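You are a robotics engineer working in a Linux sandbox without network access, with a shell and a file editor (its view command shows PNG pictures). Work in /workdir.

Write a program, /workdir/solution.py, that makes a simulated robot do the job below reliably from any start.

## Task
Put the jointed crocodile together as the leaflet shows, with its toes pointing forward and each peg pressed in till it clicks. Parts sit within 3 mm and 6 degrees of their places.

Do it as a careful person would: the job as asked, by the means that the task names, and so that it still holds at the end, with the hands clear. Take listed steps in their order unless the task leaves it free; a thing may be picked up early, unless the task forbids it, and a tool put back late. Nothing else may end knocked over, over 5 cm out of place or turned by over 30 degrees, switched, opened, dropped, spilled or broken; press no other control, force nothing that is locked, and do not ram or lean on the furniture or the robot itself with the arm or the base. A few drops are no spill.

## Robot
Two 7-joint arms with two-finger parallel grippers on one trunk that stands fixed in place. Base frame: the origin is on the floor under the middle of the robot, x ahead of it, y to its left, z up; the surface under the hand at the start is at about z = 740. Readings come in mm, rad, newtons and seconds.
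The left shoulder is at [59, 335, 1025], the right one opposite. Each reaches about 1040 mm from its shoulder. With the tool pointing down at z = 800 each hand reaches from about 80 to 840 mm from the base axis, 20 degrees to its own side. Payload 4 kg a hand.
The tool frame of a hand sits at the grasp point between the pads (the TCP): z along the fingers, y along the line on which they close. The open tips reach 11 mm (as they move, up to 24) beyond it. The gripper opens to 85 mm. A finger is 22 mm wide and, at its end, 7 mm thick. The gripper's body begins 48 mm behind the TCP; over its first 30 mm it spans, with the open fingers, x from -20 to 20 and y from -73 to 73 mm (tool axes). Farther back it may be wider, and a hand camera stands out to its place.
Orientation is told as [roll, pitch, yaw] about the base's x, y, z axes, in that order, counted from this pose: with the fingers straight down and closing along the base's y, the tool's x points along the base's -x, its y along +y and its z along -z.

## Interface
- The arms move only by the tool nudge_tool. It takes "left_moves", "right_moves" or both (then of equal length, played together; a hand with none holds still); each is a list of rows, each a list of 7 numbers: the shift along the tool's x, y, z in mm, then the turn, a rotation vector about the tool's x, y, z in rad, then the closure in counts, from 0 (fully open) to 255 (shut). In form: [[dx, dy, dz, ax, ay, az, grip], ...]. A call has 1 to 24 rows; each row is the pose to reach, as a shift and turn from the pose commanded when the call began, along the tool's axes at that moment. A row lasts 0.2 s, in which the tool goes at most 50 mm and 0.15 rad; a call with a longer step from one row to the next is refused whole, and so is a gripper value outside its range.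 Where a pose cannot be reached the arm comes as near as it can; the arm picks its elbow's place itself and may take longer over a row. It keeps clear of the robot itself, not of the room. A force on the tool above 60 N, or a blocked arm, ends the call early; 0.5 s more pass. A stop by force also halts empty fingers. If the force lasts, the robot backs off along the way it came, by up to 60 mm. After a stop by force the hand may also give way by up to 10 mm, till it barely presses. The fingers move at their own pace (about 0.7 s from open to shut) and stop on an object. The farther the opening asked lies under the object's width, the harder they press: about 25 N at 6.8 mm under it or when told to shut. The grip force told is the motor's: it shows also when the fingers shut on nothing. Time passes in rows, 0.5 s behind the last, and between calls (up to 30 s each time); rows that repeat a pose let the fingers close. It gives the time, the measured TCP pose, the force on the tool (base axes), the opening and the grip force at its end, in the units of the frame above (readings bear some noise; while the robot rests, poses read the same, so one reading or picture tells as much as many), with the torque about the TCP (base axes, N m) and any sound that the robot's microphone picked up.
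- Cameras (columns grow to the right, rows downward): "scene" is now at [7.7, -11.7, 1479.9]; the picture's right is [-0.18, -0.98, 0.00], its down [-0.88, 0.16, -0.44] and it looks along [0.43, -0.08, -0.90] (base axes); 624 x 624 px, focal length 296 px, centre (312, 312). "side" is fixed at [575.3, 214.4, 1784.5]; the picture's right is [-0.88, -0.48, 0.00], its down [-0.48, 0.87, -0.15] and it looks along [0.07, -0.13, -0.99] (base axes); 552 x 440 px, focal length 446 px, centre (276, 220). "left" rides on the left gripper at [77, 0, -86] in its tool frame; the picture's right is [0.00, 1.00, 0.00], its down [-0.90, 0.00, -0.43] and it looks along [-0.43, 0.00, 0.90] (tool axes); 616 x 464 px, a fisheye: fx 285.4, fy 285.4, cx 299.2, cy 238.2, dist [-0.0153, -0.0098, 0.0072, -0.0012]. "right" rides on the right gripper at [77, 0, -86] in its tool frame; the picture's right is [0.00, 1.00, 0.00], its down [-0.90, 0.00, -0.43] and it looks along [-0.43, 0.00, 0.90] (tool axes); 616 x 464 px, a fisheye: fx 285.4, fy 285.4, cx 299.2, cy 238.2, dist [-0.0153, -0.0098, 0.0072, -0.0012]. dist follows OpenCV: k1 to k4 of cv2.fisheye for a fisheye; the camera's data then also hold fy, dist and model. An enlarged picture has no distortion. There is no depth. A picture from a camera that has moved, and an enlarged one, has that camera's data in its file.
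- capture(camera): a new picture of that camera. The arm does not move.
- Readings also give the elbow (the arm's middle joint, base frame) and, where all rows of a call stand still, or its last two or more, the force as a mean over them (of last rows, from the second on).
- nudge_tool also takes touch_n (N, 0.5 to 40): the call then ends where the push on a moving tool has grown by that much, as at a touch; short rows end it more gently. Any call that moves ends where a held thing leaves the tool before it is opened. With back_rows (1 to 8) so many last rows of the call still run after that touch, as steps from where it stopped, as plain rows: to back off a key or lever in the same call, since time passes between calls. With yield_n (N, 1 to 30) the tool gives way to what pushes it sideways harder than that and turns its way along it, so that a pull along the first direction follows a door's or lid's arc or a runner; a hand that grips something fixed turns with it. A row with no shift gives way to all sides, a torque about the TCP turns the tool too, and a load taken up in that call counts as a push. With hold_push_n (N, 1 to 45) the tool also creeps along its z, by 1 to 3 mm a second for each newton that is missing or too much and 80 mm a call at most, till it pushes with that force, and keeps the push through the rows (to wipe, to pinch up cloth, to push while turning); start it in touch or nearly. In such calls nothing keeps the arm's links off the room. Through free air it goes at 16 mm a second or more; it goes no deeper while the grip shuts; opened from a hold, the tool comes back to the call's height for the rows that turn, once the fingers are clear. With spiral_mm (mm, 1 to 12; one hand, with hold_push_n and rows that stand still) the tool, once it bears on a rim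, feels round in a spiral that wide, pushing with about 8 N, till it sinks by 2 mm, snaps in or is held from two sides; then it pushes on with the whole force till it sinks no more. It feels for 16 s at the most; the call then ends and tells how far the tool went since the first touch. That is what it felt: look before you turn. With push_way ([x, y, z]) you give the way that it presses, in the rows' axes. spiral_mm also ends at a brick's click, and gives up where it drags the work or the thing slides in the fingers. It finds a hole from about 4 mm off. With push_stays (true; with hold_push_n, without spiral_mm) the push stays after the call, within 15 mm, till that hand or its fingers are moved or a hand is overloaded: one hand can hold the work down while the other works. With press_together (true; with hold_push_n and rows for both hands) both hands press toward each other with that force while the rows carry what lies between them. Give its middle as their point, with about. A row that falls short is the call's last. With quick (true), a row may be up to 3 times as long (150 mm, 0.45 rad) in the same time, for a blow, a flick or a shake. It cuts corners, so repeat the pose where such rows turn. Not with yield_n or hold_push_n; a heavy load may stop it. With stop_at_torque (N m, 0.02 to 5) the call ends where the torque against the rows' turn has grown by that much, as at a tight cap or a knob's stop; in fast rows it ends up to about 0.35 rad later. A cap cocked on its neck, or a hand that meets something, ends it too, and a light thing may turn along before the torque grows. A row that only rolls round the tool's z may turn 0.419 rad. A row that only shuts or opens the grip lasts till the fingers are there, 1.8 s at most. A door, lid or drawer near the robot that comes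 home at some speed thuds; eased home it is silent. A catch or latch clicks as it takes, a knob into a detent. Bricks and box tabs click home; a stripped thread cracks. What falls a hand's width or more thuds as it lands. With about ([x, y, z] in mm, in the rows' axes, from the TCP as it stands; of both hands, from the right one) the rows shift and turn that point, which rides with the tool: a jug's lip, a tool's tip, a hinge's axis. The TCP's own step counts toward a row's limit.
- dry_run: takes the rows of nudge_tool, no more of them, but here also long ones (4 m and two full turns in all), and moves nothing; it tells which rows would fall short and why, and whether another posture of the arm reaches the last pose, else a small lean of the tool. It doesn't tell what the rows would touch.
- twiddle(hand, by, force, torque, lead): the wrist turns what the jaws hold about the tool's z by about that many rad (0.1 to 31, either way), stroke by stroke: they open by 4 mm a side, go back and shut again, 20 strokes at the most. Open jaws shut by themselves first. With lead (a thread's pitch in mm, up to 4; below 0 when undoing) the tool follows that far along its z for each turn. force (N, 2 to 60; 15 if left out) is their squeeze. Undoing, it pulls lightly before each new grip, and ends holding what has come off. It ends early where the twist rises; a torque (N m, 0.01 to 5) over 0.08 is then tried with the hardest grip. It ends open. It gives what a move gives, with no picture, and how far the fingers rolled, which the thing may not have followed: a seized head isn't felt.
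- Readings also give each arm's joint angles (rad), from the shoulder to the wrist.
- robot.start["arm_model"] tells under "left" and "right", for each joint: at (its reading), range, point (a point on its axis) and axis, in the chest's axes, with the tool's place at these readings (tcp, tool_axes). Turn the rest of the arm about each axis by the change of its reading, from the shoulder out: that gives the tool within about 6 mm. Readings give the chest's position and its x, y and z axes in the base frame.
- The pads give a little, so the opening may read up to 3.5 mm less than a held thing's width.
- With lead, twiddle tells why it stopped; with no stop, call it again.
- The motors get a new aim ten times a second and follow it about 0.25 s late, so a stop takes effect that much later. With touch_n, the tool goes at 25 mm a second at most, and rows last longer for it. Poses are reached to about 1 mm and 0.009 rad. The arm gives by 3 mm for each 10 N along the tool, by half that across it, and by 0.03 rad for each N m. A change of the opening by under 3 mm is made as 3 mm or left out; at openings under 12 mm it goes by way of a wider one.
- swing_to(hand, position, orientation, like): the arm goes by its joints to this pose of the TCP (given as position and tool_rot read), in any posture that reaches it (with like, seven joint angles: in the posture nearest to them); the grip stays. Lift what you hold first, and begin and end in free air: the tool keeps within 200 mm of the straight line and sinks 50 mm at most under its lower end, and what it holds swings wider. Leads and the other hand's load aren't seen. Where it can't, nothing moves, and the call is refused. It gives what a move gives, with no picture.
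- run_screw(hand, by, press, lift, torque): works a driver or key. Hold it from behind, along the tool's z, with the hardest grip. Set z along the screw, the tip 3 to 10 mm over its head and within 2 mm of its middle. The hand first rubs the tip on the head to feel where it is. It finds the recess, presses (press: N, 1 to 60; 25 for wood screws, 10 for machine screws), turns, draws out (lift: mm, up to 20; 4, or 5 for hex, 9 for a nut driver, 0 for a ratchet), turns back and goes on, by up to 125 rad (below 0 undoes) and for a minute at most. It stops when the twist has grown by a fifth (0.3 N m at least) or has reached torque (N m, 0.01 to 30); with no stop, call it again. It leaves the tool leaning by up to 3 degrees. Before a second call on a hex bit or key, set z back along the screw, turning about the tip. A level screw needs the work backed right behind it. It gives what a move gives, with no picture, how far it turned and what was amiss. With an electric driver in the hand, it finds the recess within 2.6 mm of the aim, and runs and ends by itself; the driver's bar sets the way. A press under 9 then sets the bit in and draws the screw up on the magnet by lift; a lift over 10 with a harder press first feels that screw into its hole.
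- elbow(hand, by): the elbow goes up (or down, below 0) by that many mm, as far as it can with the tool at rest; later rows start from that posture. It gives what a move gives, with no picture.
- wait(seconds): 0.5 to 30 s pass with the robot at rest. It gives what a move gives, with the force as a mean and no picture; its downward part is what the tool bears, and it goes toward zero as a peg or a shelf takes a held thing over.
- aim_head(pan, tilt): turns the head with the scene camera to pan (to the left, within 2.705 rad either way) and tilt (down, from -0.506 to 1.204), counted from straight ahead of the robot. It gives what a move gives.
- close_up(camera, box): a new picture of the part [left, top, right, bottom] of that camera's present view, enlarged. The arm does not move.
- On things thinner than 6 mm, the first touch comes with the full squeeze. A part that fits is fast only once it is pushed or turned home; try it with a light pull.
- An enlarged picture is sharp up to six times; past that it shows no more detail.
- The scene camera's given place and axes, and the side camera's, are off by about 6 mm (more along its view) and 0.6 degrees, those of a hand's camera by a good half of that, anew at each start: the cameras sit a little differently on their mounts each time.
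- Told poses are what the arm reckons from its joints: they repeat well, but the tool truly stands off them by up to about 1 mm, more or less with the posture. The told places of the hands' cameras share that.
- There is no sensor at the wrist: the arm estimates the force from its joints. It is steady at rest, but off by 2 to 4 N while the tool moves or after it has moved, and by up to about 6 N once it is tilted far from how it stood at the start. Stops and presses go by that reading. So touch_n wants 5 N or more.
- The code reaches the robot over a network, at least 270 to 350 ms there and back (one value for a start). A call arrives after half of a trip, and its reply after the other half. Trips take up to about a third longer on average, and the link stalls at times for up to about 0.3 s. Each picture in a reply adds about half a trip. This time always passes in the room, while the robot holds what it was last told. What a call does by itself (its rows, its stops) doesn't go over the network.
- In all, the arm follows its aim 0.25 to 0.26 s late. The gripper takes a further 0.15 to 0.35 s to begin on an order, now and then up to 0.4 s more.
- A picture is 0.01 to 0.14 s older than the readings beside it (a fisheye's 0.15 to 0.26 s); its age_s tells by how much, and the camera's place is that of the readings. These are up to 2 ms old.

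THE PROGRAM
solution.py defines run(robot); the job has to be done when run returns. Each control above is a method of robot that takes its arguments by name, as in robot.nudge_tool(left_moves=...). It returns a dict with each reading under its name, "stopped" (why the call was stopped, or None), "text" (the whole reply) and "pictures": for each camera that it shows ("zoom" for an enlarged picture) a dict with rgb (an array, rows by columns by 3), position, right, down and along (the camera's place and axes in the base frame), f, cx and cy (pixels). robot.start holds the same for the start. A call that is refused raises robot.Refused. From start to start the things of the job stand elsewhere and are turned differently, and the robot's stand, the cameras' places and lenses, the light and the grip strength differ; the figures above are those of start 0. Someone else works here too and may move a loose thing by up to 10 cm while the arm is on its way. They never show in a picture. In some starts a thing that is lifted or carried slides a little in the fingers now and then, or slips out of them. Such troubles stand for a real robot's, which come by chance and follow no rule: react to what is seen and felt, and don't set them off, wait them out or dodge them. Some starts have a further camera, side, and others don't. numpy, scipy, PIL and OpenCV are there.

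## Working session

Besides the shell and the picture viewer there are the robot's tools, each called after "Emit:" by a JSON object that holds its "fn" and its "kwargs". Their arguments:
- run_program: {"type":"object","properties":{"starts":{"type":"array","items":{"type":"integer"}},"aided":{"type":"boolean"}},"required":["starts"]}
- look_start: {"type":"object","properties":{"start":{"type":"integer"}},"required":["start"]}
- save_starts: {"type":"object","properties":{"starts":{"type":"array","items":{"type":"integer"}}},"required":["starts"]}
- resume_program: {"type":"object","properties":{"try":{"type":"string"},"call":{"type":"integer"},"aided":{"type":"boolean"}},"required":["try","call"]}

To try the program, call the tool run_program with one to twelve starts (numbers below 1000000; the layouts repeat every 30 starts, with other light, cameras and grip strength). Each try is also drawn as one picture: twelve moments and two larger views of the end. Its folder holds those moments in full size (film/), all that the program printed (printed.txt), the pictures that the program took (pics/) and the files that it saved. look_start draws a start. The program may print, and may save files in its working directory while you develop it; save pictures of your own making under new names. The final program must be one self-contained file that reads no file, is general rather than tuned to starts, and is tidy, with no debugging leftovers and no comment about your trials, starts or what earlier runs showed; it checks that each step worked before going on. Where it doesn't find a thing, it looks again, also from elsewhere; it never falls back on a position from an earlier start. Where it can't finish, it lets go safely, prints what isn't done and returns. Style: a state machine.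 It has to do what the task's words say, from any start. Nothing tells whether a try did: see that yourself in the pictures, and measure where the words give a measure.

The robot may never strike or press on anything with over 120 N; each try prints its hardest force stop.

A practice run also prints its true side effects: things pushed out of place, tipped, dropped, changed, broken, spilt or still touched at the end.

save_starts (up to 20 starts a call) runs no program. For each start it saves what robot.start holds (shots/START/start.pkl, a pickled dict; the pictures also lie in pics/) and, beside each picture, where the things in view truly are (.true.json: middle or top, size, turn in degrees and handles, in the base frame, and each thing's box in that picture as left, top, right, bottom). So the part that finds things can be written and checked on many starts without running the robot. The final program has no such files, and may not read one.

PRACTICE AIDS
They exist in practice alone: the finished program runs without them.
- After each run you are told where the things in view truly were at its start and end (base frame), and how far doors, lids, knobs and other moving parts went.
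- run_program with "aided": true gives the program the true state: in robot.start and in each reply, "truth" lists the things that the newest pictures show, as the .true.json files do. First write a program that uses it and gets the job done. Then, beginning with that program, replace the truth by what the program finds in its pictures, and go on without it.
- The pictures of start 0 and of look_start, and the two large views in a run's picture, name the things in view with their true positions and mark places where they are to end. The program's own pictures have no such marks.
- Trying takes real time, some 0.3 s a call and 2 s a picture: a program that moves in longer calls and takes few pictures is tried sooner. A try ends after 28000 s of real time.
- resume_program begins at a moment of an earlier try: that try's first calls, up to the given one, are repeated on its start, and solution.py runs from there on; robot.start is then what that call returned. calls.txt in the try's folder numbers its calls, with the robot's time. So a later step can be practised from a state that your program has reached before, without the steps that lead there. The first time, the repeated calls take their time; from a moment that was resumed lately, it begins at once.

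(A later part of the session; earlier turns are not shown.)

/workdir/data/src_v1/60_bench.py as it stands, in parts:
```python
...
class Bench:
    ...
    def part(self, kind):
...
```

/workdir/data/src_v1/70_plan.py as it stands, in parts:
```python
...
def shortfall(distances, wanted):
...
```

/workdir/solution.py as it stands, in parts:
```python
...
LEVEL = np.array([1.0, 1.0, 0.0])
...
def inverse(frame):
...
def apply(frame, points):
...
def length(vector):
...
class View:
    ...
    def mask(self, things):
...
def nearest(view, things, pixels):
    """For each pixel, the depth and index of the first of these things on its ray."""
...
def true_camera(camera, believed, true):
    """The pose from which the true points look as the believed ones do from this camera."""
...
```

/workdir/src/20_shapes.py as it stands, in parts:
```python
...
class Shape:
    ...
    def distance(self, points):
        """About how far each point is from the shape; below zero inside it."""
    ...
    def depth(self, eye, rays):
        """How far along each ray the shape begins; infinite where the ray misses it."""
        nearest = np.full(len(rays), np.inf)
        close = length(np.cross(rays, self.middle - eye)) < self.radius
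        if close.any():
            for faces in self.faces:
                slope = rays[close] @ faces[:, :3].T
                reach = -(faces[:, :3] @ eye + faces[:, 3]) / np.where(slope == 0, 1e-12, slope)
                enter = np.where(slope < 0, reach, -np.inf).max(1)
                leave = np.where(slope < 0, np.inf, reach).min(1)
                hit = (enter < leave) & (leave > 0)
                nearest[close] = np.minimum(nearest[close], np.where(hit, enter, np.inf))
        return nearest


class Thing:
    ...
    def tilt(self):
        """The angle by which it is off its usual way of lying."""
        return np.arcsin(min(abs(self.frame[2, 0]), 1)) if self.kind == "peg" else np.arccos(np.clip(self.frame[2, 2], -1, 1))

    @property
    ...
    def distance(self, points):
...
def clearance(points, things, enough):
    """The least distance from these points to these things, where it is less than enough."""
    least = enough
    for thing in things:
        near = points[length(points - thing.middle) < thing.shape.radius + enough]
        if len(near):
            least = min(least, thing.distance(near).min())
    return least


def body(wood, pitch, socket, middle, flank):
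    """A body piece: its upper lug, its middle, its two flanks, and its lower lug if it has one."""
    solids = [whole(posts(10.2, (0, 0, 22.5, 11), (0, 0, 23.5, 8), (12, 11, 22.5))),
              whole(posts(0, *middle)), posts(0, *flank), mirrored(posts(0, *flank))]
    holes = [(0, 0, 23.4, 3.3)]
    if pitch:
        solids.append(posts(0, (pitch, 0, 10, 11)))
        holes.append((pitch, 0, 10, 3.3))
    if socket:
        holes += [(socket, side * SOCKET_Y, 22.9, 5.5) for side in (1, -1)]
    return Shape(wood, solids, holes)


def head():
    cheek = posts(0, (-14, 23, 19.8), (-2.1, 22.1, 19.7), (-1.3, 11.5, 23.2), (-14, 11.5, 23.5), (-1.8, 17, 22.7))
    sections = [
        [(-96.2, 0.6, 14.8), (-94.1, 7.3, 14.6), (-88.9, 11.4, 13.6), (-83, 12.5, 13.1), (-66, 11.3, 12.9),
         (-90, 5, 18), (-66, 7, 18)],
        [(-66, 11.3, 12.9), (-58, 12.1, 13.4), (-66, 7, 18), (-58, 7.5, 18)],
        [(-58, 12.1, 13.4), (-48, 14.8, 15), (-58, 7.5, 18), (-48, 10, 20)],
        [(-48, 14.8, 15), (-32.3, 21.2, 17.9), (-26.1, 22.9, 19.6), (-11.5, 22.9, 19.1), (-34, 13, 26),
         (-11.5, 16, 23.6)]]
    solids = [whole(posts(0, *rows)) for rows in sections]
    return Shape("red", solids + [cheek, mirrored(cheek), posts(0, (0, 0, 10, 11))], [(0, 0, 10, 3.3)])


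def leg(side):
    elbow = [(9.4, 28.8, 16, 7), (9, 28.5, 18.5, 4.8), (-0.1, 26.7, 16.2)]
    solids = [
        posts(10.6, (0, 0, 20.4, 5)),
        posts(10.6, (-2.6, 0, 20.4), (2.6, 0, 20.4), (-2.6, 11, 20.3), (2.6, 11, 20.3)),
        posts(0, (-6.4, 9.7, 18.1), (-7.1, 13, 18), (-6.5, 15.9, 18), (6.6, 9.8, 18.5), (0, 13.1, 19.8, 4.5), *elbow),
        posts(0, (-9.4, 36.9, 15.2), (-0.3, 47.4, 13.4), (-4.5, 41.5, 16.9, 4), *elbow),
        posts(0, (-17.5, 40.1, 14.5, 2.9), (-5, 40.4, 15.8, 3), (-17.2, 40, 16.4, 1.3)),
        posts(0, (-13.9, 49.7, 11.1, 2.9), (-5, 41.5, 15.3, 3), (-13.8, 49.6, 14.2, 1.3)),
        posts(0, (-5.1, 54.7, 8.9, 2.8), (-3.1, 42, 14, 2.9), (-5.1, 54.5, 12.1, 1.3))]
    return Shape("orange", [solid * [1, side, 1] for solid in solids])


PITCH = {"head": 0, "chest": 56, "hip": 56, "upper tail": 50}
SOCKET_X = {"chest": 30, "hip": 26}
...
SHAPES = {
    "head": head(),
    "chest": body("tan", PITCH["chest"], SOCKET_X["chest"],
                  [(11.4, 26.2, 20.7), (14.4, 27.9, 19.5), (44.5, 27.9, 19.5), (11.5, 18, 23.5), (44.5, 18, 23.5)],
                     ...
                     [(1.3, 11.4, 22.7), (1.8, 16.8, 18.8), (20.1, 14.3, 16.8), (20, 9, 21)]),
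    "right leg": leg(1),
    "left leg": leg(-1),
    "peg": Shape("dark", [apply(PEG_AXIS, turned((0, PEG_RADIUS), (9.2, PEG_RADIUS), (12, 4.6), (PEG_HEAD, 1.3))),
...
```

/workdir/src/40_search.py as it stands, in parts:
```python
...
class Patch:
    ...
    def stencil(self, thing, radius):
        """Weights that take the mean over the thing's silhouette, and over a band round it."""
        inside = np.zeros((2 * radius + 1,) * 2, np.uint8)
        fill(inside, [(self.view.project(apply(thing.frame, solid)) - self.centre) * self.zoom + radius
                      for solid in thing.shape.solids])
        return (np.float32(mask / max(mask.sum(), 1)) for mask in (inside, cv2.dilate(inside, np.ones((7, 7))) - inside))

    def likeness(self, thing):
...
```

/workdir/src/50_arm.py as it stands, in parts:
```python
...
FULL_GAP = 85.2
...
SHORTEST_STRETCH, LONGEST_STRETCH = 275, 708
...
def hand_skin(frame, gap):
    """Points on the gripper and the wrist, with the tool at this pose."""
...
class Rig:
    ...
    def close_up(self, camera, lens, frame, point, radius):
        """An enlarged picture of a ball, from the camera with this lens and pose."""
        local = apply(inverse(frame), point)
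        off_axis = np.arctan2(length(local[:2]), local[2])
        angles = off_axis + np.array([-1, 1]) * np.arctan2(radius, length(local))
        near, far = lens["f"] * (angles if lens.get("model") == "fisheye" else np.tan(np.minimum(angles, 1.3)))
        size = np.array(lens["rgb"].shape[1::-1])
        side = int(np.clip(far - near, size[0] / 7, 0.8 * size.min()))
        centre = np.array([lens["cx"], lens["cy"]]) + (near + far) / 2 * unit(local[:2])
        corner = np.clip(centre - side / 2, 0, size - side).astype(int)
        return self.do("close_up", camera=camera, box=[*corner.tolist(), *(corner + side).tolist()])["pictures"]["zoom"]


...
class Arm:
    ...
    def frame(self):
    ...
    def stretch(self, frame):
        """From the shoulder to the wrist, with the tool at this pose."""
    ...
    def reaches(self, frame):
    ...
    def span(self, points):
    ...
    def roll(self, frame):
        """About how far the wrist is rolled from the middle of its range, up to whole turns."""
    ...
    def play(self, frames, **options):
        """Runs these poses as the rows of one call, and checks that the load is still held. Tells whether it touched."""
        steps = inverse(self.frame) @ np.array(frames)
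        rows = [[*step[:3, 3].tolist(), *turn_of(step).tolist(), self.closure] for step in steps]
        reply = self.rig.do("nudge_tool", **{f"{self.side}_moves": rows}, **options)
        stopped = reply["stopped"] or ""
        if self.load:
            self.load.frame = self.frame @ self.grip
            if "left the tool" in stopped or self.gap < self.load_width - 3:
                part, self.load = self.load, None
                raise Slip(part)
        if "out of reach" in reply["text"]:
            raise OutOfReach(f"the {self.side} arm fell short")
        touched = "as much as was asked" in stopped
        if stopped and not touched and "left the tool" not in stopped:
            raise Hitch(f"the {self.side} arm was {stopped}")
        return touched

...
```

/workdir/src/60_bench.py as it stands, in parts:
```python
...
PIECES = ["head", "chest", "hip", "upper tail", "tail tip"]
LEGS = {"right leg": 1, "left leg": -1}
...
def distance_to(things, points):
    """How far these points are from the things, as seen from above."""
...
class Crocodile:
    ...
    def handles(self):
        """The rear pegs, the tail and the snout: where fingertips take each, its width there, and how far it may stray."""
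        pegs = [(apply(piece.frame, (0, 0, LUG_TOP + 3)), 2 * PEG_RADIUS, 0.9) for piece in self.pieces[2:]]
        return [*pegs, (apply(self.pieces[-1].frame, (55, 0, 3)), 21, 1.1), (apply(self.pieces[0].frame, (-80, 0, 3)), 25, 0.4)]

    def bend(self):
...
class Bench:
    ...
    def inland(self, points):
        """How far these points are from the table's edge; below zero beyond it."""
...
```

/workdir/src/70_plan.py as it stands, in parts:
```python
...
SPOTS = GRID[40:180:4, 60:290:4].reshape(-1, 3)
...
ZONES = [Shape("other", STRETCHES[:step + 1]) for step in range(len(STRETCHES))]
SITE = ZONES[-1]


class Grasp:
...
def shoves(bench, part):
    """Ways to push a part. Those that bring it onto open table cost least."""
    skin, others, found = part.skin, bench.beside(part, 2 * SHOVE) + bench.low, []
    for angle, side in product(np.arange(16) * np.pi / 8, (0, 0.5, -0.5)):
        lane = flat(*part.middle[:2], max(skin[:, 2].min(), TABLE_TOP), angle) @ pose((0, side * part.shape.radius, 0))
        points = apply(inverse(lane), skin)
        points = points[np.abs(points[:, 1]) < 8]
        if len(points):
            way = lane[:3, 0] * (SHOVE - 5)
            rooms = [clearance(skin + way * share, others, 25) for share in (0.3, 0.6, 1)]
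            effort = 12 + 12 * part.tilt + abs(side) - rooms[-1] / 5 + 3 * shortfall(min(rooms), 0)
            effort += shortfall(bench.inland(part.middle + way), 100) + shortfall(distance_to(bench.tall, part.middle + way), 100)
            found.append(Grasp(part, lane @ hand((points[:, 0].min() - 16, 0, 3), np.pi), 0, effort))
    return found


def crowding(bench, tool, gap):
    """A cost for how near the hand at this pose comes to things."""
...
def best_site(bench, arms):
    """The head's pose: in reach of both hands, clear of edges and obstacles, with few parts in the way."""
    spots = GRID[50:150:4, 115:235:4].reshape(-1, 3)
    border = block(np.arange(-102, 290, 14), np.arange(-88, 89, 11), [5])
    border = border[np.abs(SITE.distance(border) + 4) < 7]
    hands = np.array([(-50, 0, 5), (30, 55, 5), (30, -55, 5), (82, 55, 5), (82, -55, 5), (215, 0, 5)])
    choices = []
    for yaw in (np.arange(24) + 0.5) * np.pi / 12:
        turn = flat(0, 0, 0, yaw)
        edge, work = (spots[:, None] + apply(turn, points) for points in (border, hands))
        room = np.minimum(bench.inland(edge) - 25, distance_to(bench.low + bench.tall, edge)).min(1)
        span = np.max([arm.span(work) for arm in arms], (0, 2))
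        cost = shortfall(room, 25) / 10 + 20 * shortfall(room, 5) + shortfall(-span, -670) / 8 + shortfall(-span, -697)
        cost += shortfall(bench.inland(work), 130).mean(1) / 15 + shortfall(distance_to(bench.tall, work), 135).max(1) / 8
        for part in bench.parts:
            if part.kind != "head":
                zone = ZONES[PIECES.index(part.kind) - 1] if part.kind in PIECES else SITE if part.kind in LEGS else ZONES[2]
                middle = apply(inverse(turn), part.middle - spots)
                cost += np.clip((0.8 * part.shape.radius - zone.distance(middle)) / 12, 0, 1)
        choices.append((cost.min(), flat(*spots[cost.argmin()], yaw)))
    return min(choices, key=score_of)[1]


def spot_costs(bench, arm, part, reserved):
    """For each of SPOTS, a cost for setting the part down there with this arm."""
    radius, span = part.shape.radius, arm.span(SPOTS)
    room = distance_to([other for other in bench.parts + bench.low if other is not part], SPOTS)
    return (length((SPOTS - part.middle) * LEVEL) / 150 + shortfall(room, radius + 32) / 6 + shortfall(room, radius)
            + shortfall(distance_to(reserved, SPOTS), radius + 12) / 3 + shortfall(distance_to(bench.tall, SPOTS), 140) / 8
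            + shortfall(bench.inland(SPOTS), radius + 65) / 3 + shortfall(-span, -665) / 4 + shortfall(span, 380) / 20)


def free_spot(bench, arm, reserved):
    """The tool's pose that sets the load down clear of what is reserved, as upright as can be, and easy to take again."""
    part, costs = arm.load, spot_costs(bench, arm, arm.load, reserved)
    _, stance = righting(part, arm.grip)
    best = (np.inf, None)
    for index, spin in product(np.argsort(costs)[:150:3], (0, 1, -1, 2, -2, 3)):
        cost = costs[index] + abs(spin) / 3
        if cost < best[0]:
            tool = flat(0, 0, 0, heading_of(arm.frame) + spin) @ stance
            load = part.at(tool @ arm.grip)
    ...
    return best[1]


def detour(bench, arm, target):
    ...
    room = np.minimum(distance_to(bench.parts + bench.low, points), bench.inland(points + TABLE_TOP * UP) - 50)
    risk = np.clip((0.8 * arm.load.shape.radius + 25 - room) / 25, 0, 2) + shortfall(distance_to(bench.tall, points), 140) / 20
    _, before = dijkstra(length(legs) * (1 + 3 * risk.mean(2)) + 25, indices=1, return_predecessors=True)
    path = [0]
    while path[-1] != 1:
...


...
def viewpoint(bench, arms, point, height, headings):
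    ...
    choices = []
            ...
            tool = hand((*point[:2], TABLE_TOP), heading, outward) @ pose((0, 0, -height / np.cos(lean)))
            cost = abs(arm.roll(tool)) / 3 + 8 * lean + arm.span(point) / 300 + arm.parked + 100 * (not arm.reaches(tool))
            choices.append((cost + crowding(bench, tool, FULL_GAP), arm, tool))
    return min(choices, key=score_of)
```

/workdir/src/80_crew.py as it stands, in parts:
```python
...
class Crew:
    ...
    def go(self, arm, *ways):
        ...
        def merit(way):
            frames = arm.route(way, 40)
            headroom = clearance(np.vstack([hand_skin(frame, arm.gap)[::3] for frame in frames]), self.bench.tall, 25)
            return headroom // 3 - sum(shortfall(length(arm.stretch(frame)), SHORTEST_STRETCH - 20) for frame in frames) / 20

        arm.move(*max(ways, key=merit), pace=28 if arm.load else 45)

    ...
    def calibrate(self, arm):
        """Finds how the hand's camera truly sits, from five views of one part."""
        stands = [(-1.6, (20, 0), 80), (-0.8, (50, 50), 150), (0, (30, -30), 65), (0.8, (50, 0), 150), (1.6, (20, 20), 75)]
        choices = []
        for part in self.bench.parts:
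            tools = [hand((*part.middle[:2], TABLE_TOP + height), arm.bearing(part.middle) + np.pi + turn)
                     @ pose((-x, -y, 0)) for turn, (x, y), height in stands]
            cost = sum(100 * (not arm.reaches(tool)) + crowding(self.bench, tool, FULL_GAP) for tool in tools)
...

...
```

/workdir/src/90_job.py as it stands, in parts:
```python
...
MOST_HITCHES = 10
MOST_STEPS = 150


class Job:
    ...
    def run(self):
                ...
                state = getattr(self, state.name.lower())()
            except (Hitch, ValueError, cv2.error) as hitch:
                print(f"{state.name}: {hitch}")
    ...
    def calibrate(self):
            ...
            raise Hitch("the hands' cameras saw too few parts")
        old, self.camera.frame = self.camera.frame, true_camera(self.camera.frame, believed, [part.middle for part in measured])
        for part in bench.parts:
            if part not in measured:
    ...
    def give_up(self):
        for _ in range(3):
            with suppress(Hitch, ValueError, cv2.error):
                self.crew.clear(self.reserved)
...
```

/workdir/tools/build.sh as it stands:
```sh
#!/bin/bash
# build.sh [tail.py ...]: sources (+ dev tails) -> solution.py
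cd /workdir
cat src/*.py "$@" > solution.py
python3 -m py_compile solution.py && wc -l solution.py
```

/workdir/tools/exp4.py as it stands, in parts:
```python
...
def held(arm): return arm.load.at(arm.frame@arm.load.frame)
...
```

```bash
cd /workdir; python3 - <<'E'
def edit(p,*pairs):
    s=open(p).read()
    for a,b in pairs:
        assert a in s,(p,a)
        s=s.replace(a,b)
    open(p,'w').write(s)
edit('src/20_shapes.py',
('''        return np.arcsin(min(abs(self.frame[2, 0]), 1)) if self.kind == "peg" else np.arccos(np.clip(self.frame[2, 2], -1, 1))
''','''        x, _, z = np.clip(self.frame[2, :3], -1, 1)
        return np.arcsin(abs(x)) if self.kind == "peg" else np.arccos(z)
'''),
('''        near = points[length(points - thing.middle) < thing.shape.radius + enough]
        if len(near):
            least = min(least, thing.distance(near).min())''','''        close = points[length(points - thing.middle) < thing.shape.radius + enough]
        if len(close):
            least = min(least, thing.distance(close).min())'''),
('''        nearest = np.full(len(rays), np.inf)''','''        depths = np.full(len(rays), np.inf)'''),
('''nearest[close] = np.minimum(nearest[close], np.where(hit, enter, np.inf))
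        return nearest''','''depths[close] = np.minimum(depths[close], np.where(hit, enter, np.inf))
        return depths'''),
('def body(wood, pitch, socket, middle, flank):','def body_shape(wood, pitch, socket_x, middle, flank):'),
('''    if socket:
        holes += [(socket, side''','''    if socket_x:
        holes += [(socket_x, side'''),
('def head():','def head_shape():'),('def leg(side):','def leg_shape(side):'),
('"head": head(),','"head": head_shape(),'),('"right leg": leg(1),','"right leg": leg_shape(1),'),('"left leg": leg(-1),','"left leg": leg_shape(-1),'))
s=open('src/20_shapes.py').read()
old=s[s.index('    "chest": body("tan"'):s.index('    "right leg": leg_shape(1)')]
new='''    "chest": body_shape(
        "tan", PITCH["chest"], SOCKET_X["chest"],
        [(11.4, 26.2, 20.7), (14.4, 27.9, 19.5), (44.5, 27.9, 19.5), (11.5, 18, 23.5), (44.5, 18, 23.5)],
        [(1.3, 11.3, 23.4), (2.1, 21.7, 20.6), (14.2, 27.9, 19.2), (53.5, 27.9, 19.7), (54.7, 11.5, 23),
         (54, 20, 23.3), (1.9, 18, 22.9)]),
    "hip": body_shape(
        "red", PITCH["hip"], SOCKET_X["hip"],
        [(11.5, 27.9, 19.6), (42, 27.9, 19), (44.5, 27, 20.6), (11.5, 18, 23.5), (44.5, 18, 23.5)],
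        [(1.4, 11.3, 22.8), (2.6, 27.9, 19.5), (42.1, 27.9, 19), (53.6, 24.5, 20.2), (54.7, 11.5, 23.1),
         (54.1, 19, 23), (2, 20, 23.1)]),
    "upper tail": body_shape(
        "tan", PITCH["upper tail"], None,
        [(11.5, 21.9, 18.7), (38.5, 18.5, 18.3), (11.5, 16, 22.9), (38.5, 13, 23.1)],
        [(1.4, 11.3, 23.4), (2.1, 23.3, 19.1), (48.3, 17.2, 17.7), (48.7, 11.6, 22.8), (1.7, 17, 22.8)]),
    "tail tip": body_shape(
        "red", None, None,
        [(11.5, 15.5, 19.6), (50.1, 10.2, 15.1), (93, 3.1, 10.3), (11.5, 8, 23.5), (35, 8, 21.2), (60, 5, 17.5),
         (92.9, 1, 14.3)],
        [(1.3, 11.4, 22.7), (1.8, 16.8, 18.8), (20.1, 14.3, 16.8), (20, 9, 21)]),
'''
import re
assert re.findall(r'[\d.]+',old)==re.findall(r'[\d.]+',new)
open('src/20_shapes.py','w').write(s.replace(old,new))
edit('src/40_search.py',
('''        return (np.float32(mask / max(mask.sum(), 1)) for mask in (inside, cv2.dilate(inside, np.ones((7, 7))) - inside))
''','''        band = cv2.dilate(inside, np.ones((7, 7))) - inside
        return (np.float32(mask / max(mask.sum(), 1)) for mask in (inside, band))
'''))
edit('src/50_arm.py',
('"""Runs these poses as the rows of one call, and checks that the load is still held. Tells whether it touched."""','"""Runs these poses as one call\'s rows, and checks that the load is still held. Tells whether it touched."""'),
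('near, far = lens["f"]','inner, outer = lens["f"]'),('np.clip(far - near,','np.clip(outer - inner,'),('(near + far) / 2 * unit','(inner + outer) / 2 * unit'))
edit('src/60_bench.py',
('"""The rear pegs, the tail and the snout: where fingertips take each, its width there, and how far it may stray."""','"""The rear pegs, the tail and the snout: where fingertips take each, its width, and how far it may stray."""'),
('''        return [*pegs, (apply(self.pieces[-1].frame, (55, 0, 3)), 21, 1.1), (apply(self.pieces[0].frame, (-80, 0, 3)), 25, 0.4)]
''','''        tail, snout = apply(self.pieces[-1].frame, (55, 0, 3)), apply(self.pieces[0].frame, (-80, 0, 3))
        return [*pegs, (tail, 21, 1.1), (snout, 25, 0.4)]
'''))
edit('src/70_plan.py',
('''            effort += shortfall(bench.inland(part.middle + way), 100) + shortfall(distance_to(bench.tall, part.middle + way), 100)
''','''            end = part.middle + way
            effort += shortfall(bench.inland(end), 100) + shortfall(distance_to(bench.tall, end), 100)
'''),
('''        cost += shortfall(bench.inland(work), 130).mean(1) / 15 + shortfall(distance_to(bench.tall, work), 135).max(1) / 8
''','''        cost += shortfall(bench.inland(work), 130).mean(1) / 15
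        cost += shortfall(distance_to(bench.tall, work), 135).max(1) / 8
'''),
('''                zone = ZONES[PIECES.index(part.kind) - 1] if part.kind in PIECES else SITE if part.kind in LEGS else ZONES[2]
                middle = apply(inverse(turn), part.middle - spots)
                cost += np.clip((0.8 * part.shape.radius - zone.distance(middle)) / 12, 0, 1)
''','''                apart = BUILT_BEFORE[part.kind].distance(apply(inverse(turn), part.middle - spots))
                cost += np.clip((0.8 * part.shape.radius - apart) / 12, 0, 1)
'''),
('''SITE = ZONES[-1]
''','''SITE = ZONES[-1]
BUILT_BEFORE = dict(zip(PIECES[1:], ZONES), peg=ZONES[2], **dict.fromkeys(LEGS, SITE))
'''),
('''    return (length((SPOTS - part.middle) * LEVEL) / 150 + shortfall(room, radius + 32) / 6 + shortfall(room, radius)
            + shortfall(distance_to(reserved, SPOTS), radius + 12) / 3 + shortfall(distance_to(bench.tall, SPOTS), 140) / 8
            + shortfall(bench.inland(SPOTS), radius + 65) / 3 + shortfall(-span, -665) / 4 + shortfall(span, 380) / 20)
''','''    return (length((SPOTS - part.middle) * LEVEL) / 150
            + shortfall(room, radius + 32) / 6 + shortfall(room, radius)
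            + shortfall(distance_to(reserved, SPOTS), radius + 12) / 3
            + shortfall(distance_to(bench.tall, SPOTS), 140) / 8
            + shortfall(bench.inland(SPOTS), radius + 65) / 3
            + shortfall(-span, -665) / 4 + shortfall(span, 380) / 20)
'''),
('"""The tool\'s pose that sets the load down clear of what is reserved, as upright as can be, and easy to take again."""','"""The tool\'s pose that sets the load down clear of what is reserved, as upright and as handy as can be."""'),
('''    risk = np.clip((0.8 * arm.load.shape.radius + 25 - room) / 25, 0, 2) + shortfall(distance_to(bench.tall, points), 140) / 20
''','''    risk = np.clip((0.8 * arm.load.shape.radius + 25 - room) / 25, 0, 2)
    risk += shortfall(distance_to(bench.tall, points), 140) / 20
'''),
('''            cost = abs(arm.roll(tool)) / 3 + 8 * lean + arm.span(point) / 300 + arm.parked + 100 * (not arm.reaches(tool))
            choices.append((cost + crowding(bench, tool, FULL_GAP), arm, tool))
''','''            cost = abs(arm.roll(tool)) / 3 + 8 * lean + arm.span(point) / 300 + arm.parked
            choices.append((cost + 100 * (not arm.reaches(tool)) + crowding(bench, tool, FULL_GAP), arm, tool))
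'''))
edit('src/80_crew.py',
('''            headroom = clearance(np.vstack([hand_skin(frame, arm.gap)[::3] for frame in frames]), self.bench.tall, 25)
            return headroom // 3 - sum(shortfall(length(arm.stretch(frame)), SHORTEST_STRETCH - 20) for frame in frames) / 20
''','''            headroom = clearance(np.vstack([hand_skin(frame, arm.gap)[::3] for frame in frames]), self.bench.tall, 25)
            cramp = sum(shortfall(length(arm.stretch(frame)), SHORTEST_STRETCH - 20) for frame in frames)
            return headroom // 3 - cramp / 20
'''),
('''        stands = [(-1.6, (20, 0), 80), (-0.8, (50, 50), 150), (0, (30, -30), 65), (0.8, (50, 0), 150), (1.6, (20, 20), 75)]
''','''        stands = [(-1.6, 20, 0, 80), (-0.8, 50, 50, 150), (0, 30, -30, 65), (0.8, 50, 0, 150), (1.6, 20, 20, 75)]
'''),('for turn, (x, y), height in stands','for turn, x, y, height in stands'))
edit('src/90_job.py',
('''        old, self.camera.frame = self.camera.frame, true_camera(self.camera.frame, believed, [part.middle for part in measured])
''','''        old = self.camera.frame
        self.camera.frame = true_camera(old, believed, [part.middle for part in measured])
'''),
('MOST_STEPS = 150\n','MOST_STEPS = 150\nTROUBLES = (Hitch, ValueError, cv2.error)\n'),
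('except (Hitch, ValueError, cv2.error) as hitch','except TROUBLES as hitch'),
('suppress(Hitch, ValueError, cv2.error)','suppress(*TROUBLES)'))
E
tools/build.sh; awk 'length>120' solution.py; grep -n -i -E "start [0-9]|trial|run [0-9]|debug|todo|earlier" solution.py | grep -v -E "\(trial|trial \*|trial\]|trial:|trial\)" ; python3 tools/t17.py 026_start{1,3} 025_start{19,27}; python3 tools/t10.py 2>&1 | tail -12 | cut -c1-160
```

```text
2115 solution.py
11.6 50 [ -4.05 -18.19  25.36  19.65 -10.17 124.04] 0.6923184394836426
11.9 0 [13.86 24.79 27.08  0.    0.   50.27] 0.7099535465240479
0 {} [5.3 0.2 0.4 0. ] 3 2 13 le1/3|3 ri1/3|2 ri100/3|3 he1/3|12 pe1/0|0 pe1/1|1 pe2/1|1 hi0/0|2 le1/1|3 up1/0|4 ta0/0|0 ch0/0|0 pe30/1|1
2 {} [6.1 0.2 1.1 0. ] 6 1 13 he1/6|7 le1/3|0 hi1/4|3 pe100/2|1 pe1/2|0 le0/3|0 ri1/0|2 ta1/2|8 pe1/2|1 ch0/4|3 pe1/0|2 ri100/3|3 up100/3|3
5 {} [5.2 0.1 0.5 0. ] 5 1 13 le0/3|0 he0/5|4 ta0/5|3 ri2/3|1 pe2/2|0 le1/2|0 hi1/0|3 ri100/0|3 pe100/3|1 pe1/2|1 pe1/2|1 ch0/3|2 up100/2|3
7 {'left leg': 1, 'peg': 1} [7.2 0.1 0.4 0. ] 4 2 11 pe1/1|0 ta1/3|0 ch0/2|2 he1/2|3 pe1/0|0 ri100/0|3 hi0/1|3 up0/0|3 pe1/0|0 ri0/0|0 le100/1|2
11 {} [4.7 0.1 0.5 0. ] 2 1 13 le100/2|3 pe5/2|2 ch1/1|2 pe1/0|0 he1/0|9 hi0/2|2 up0/1|2 ri0/1|1 ta0/0|0 pe1/0|0 pe1/0|0 ri100/1|3 le100/2|4
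14 {'right leg': 1} [6.5 0.1 0.5 0. ] 2 1 12 ri1/2|6 ta1/3|7 he100/2|18 pe100/3|3 pe30/2|1 le1/0|7 le1/0|8 hi0/0|5 pe1/2|2 pe1/2|2 ch0/2|11 up100/2|10
18 {} [7.2 0.2 0.6 0. ] 6 2 13 le4/3|2 ri0/2|3 he1/4|8 pe1/1|1 le0/0|3 hi1/0|7 pe1/0|0 ch1/0|8 ta0/5|9 pe1/1|1 pe1/0|0 up100/2|7 ri100/2|5
19 {} [6.5 0.1 0.7 0. ] 2 1 13 le0/2|2 hi100/2|2 le0/0|0 pe100/1|1 he1/0|1 ta0/3|3 pe1/2|2 ch0/2|2 pe1/1|0 pe2/0|2 ri0/0|0 ri0/0|0 up0/1|0
23 {} [4.6 0.2 0.6 0. ] 3 2 13 le0/0|0 le1/2|2 ri1/1|0 pe1/0|0 pe100/1|0 he0/2|10 hi0/3|5 ch0/3|4 ri1/0|4 up1/0|6 ta0/7|7 pe1/0|0 pe1/1|1
27 {} [4.7 0.1 0.6 0. ] 2 1 13 le100/3|5 le100/1|5 ri5/2|4 pe1/0|0 pe2/0|0 pe2/0|0 up0/0|7 ch0/0|0 ri100/1|5 he1/1|17 hi0/2|6 ta0/3|17 pe1/1|2
```

```bash
cd /workdir
cp solution.py data/final_a.py; tail -4 solution.py; grep -c -E "open\(|pickle|truth" solution.py
```

```text
def run(robot):
    Job(robot).run()
0
```

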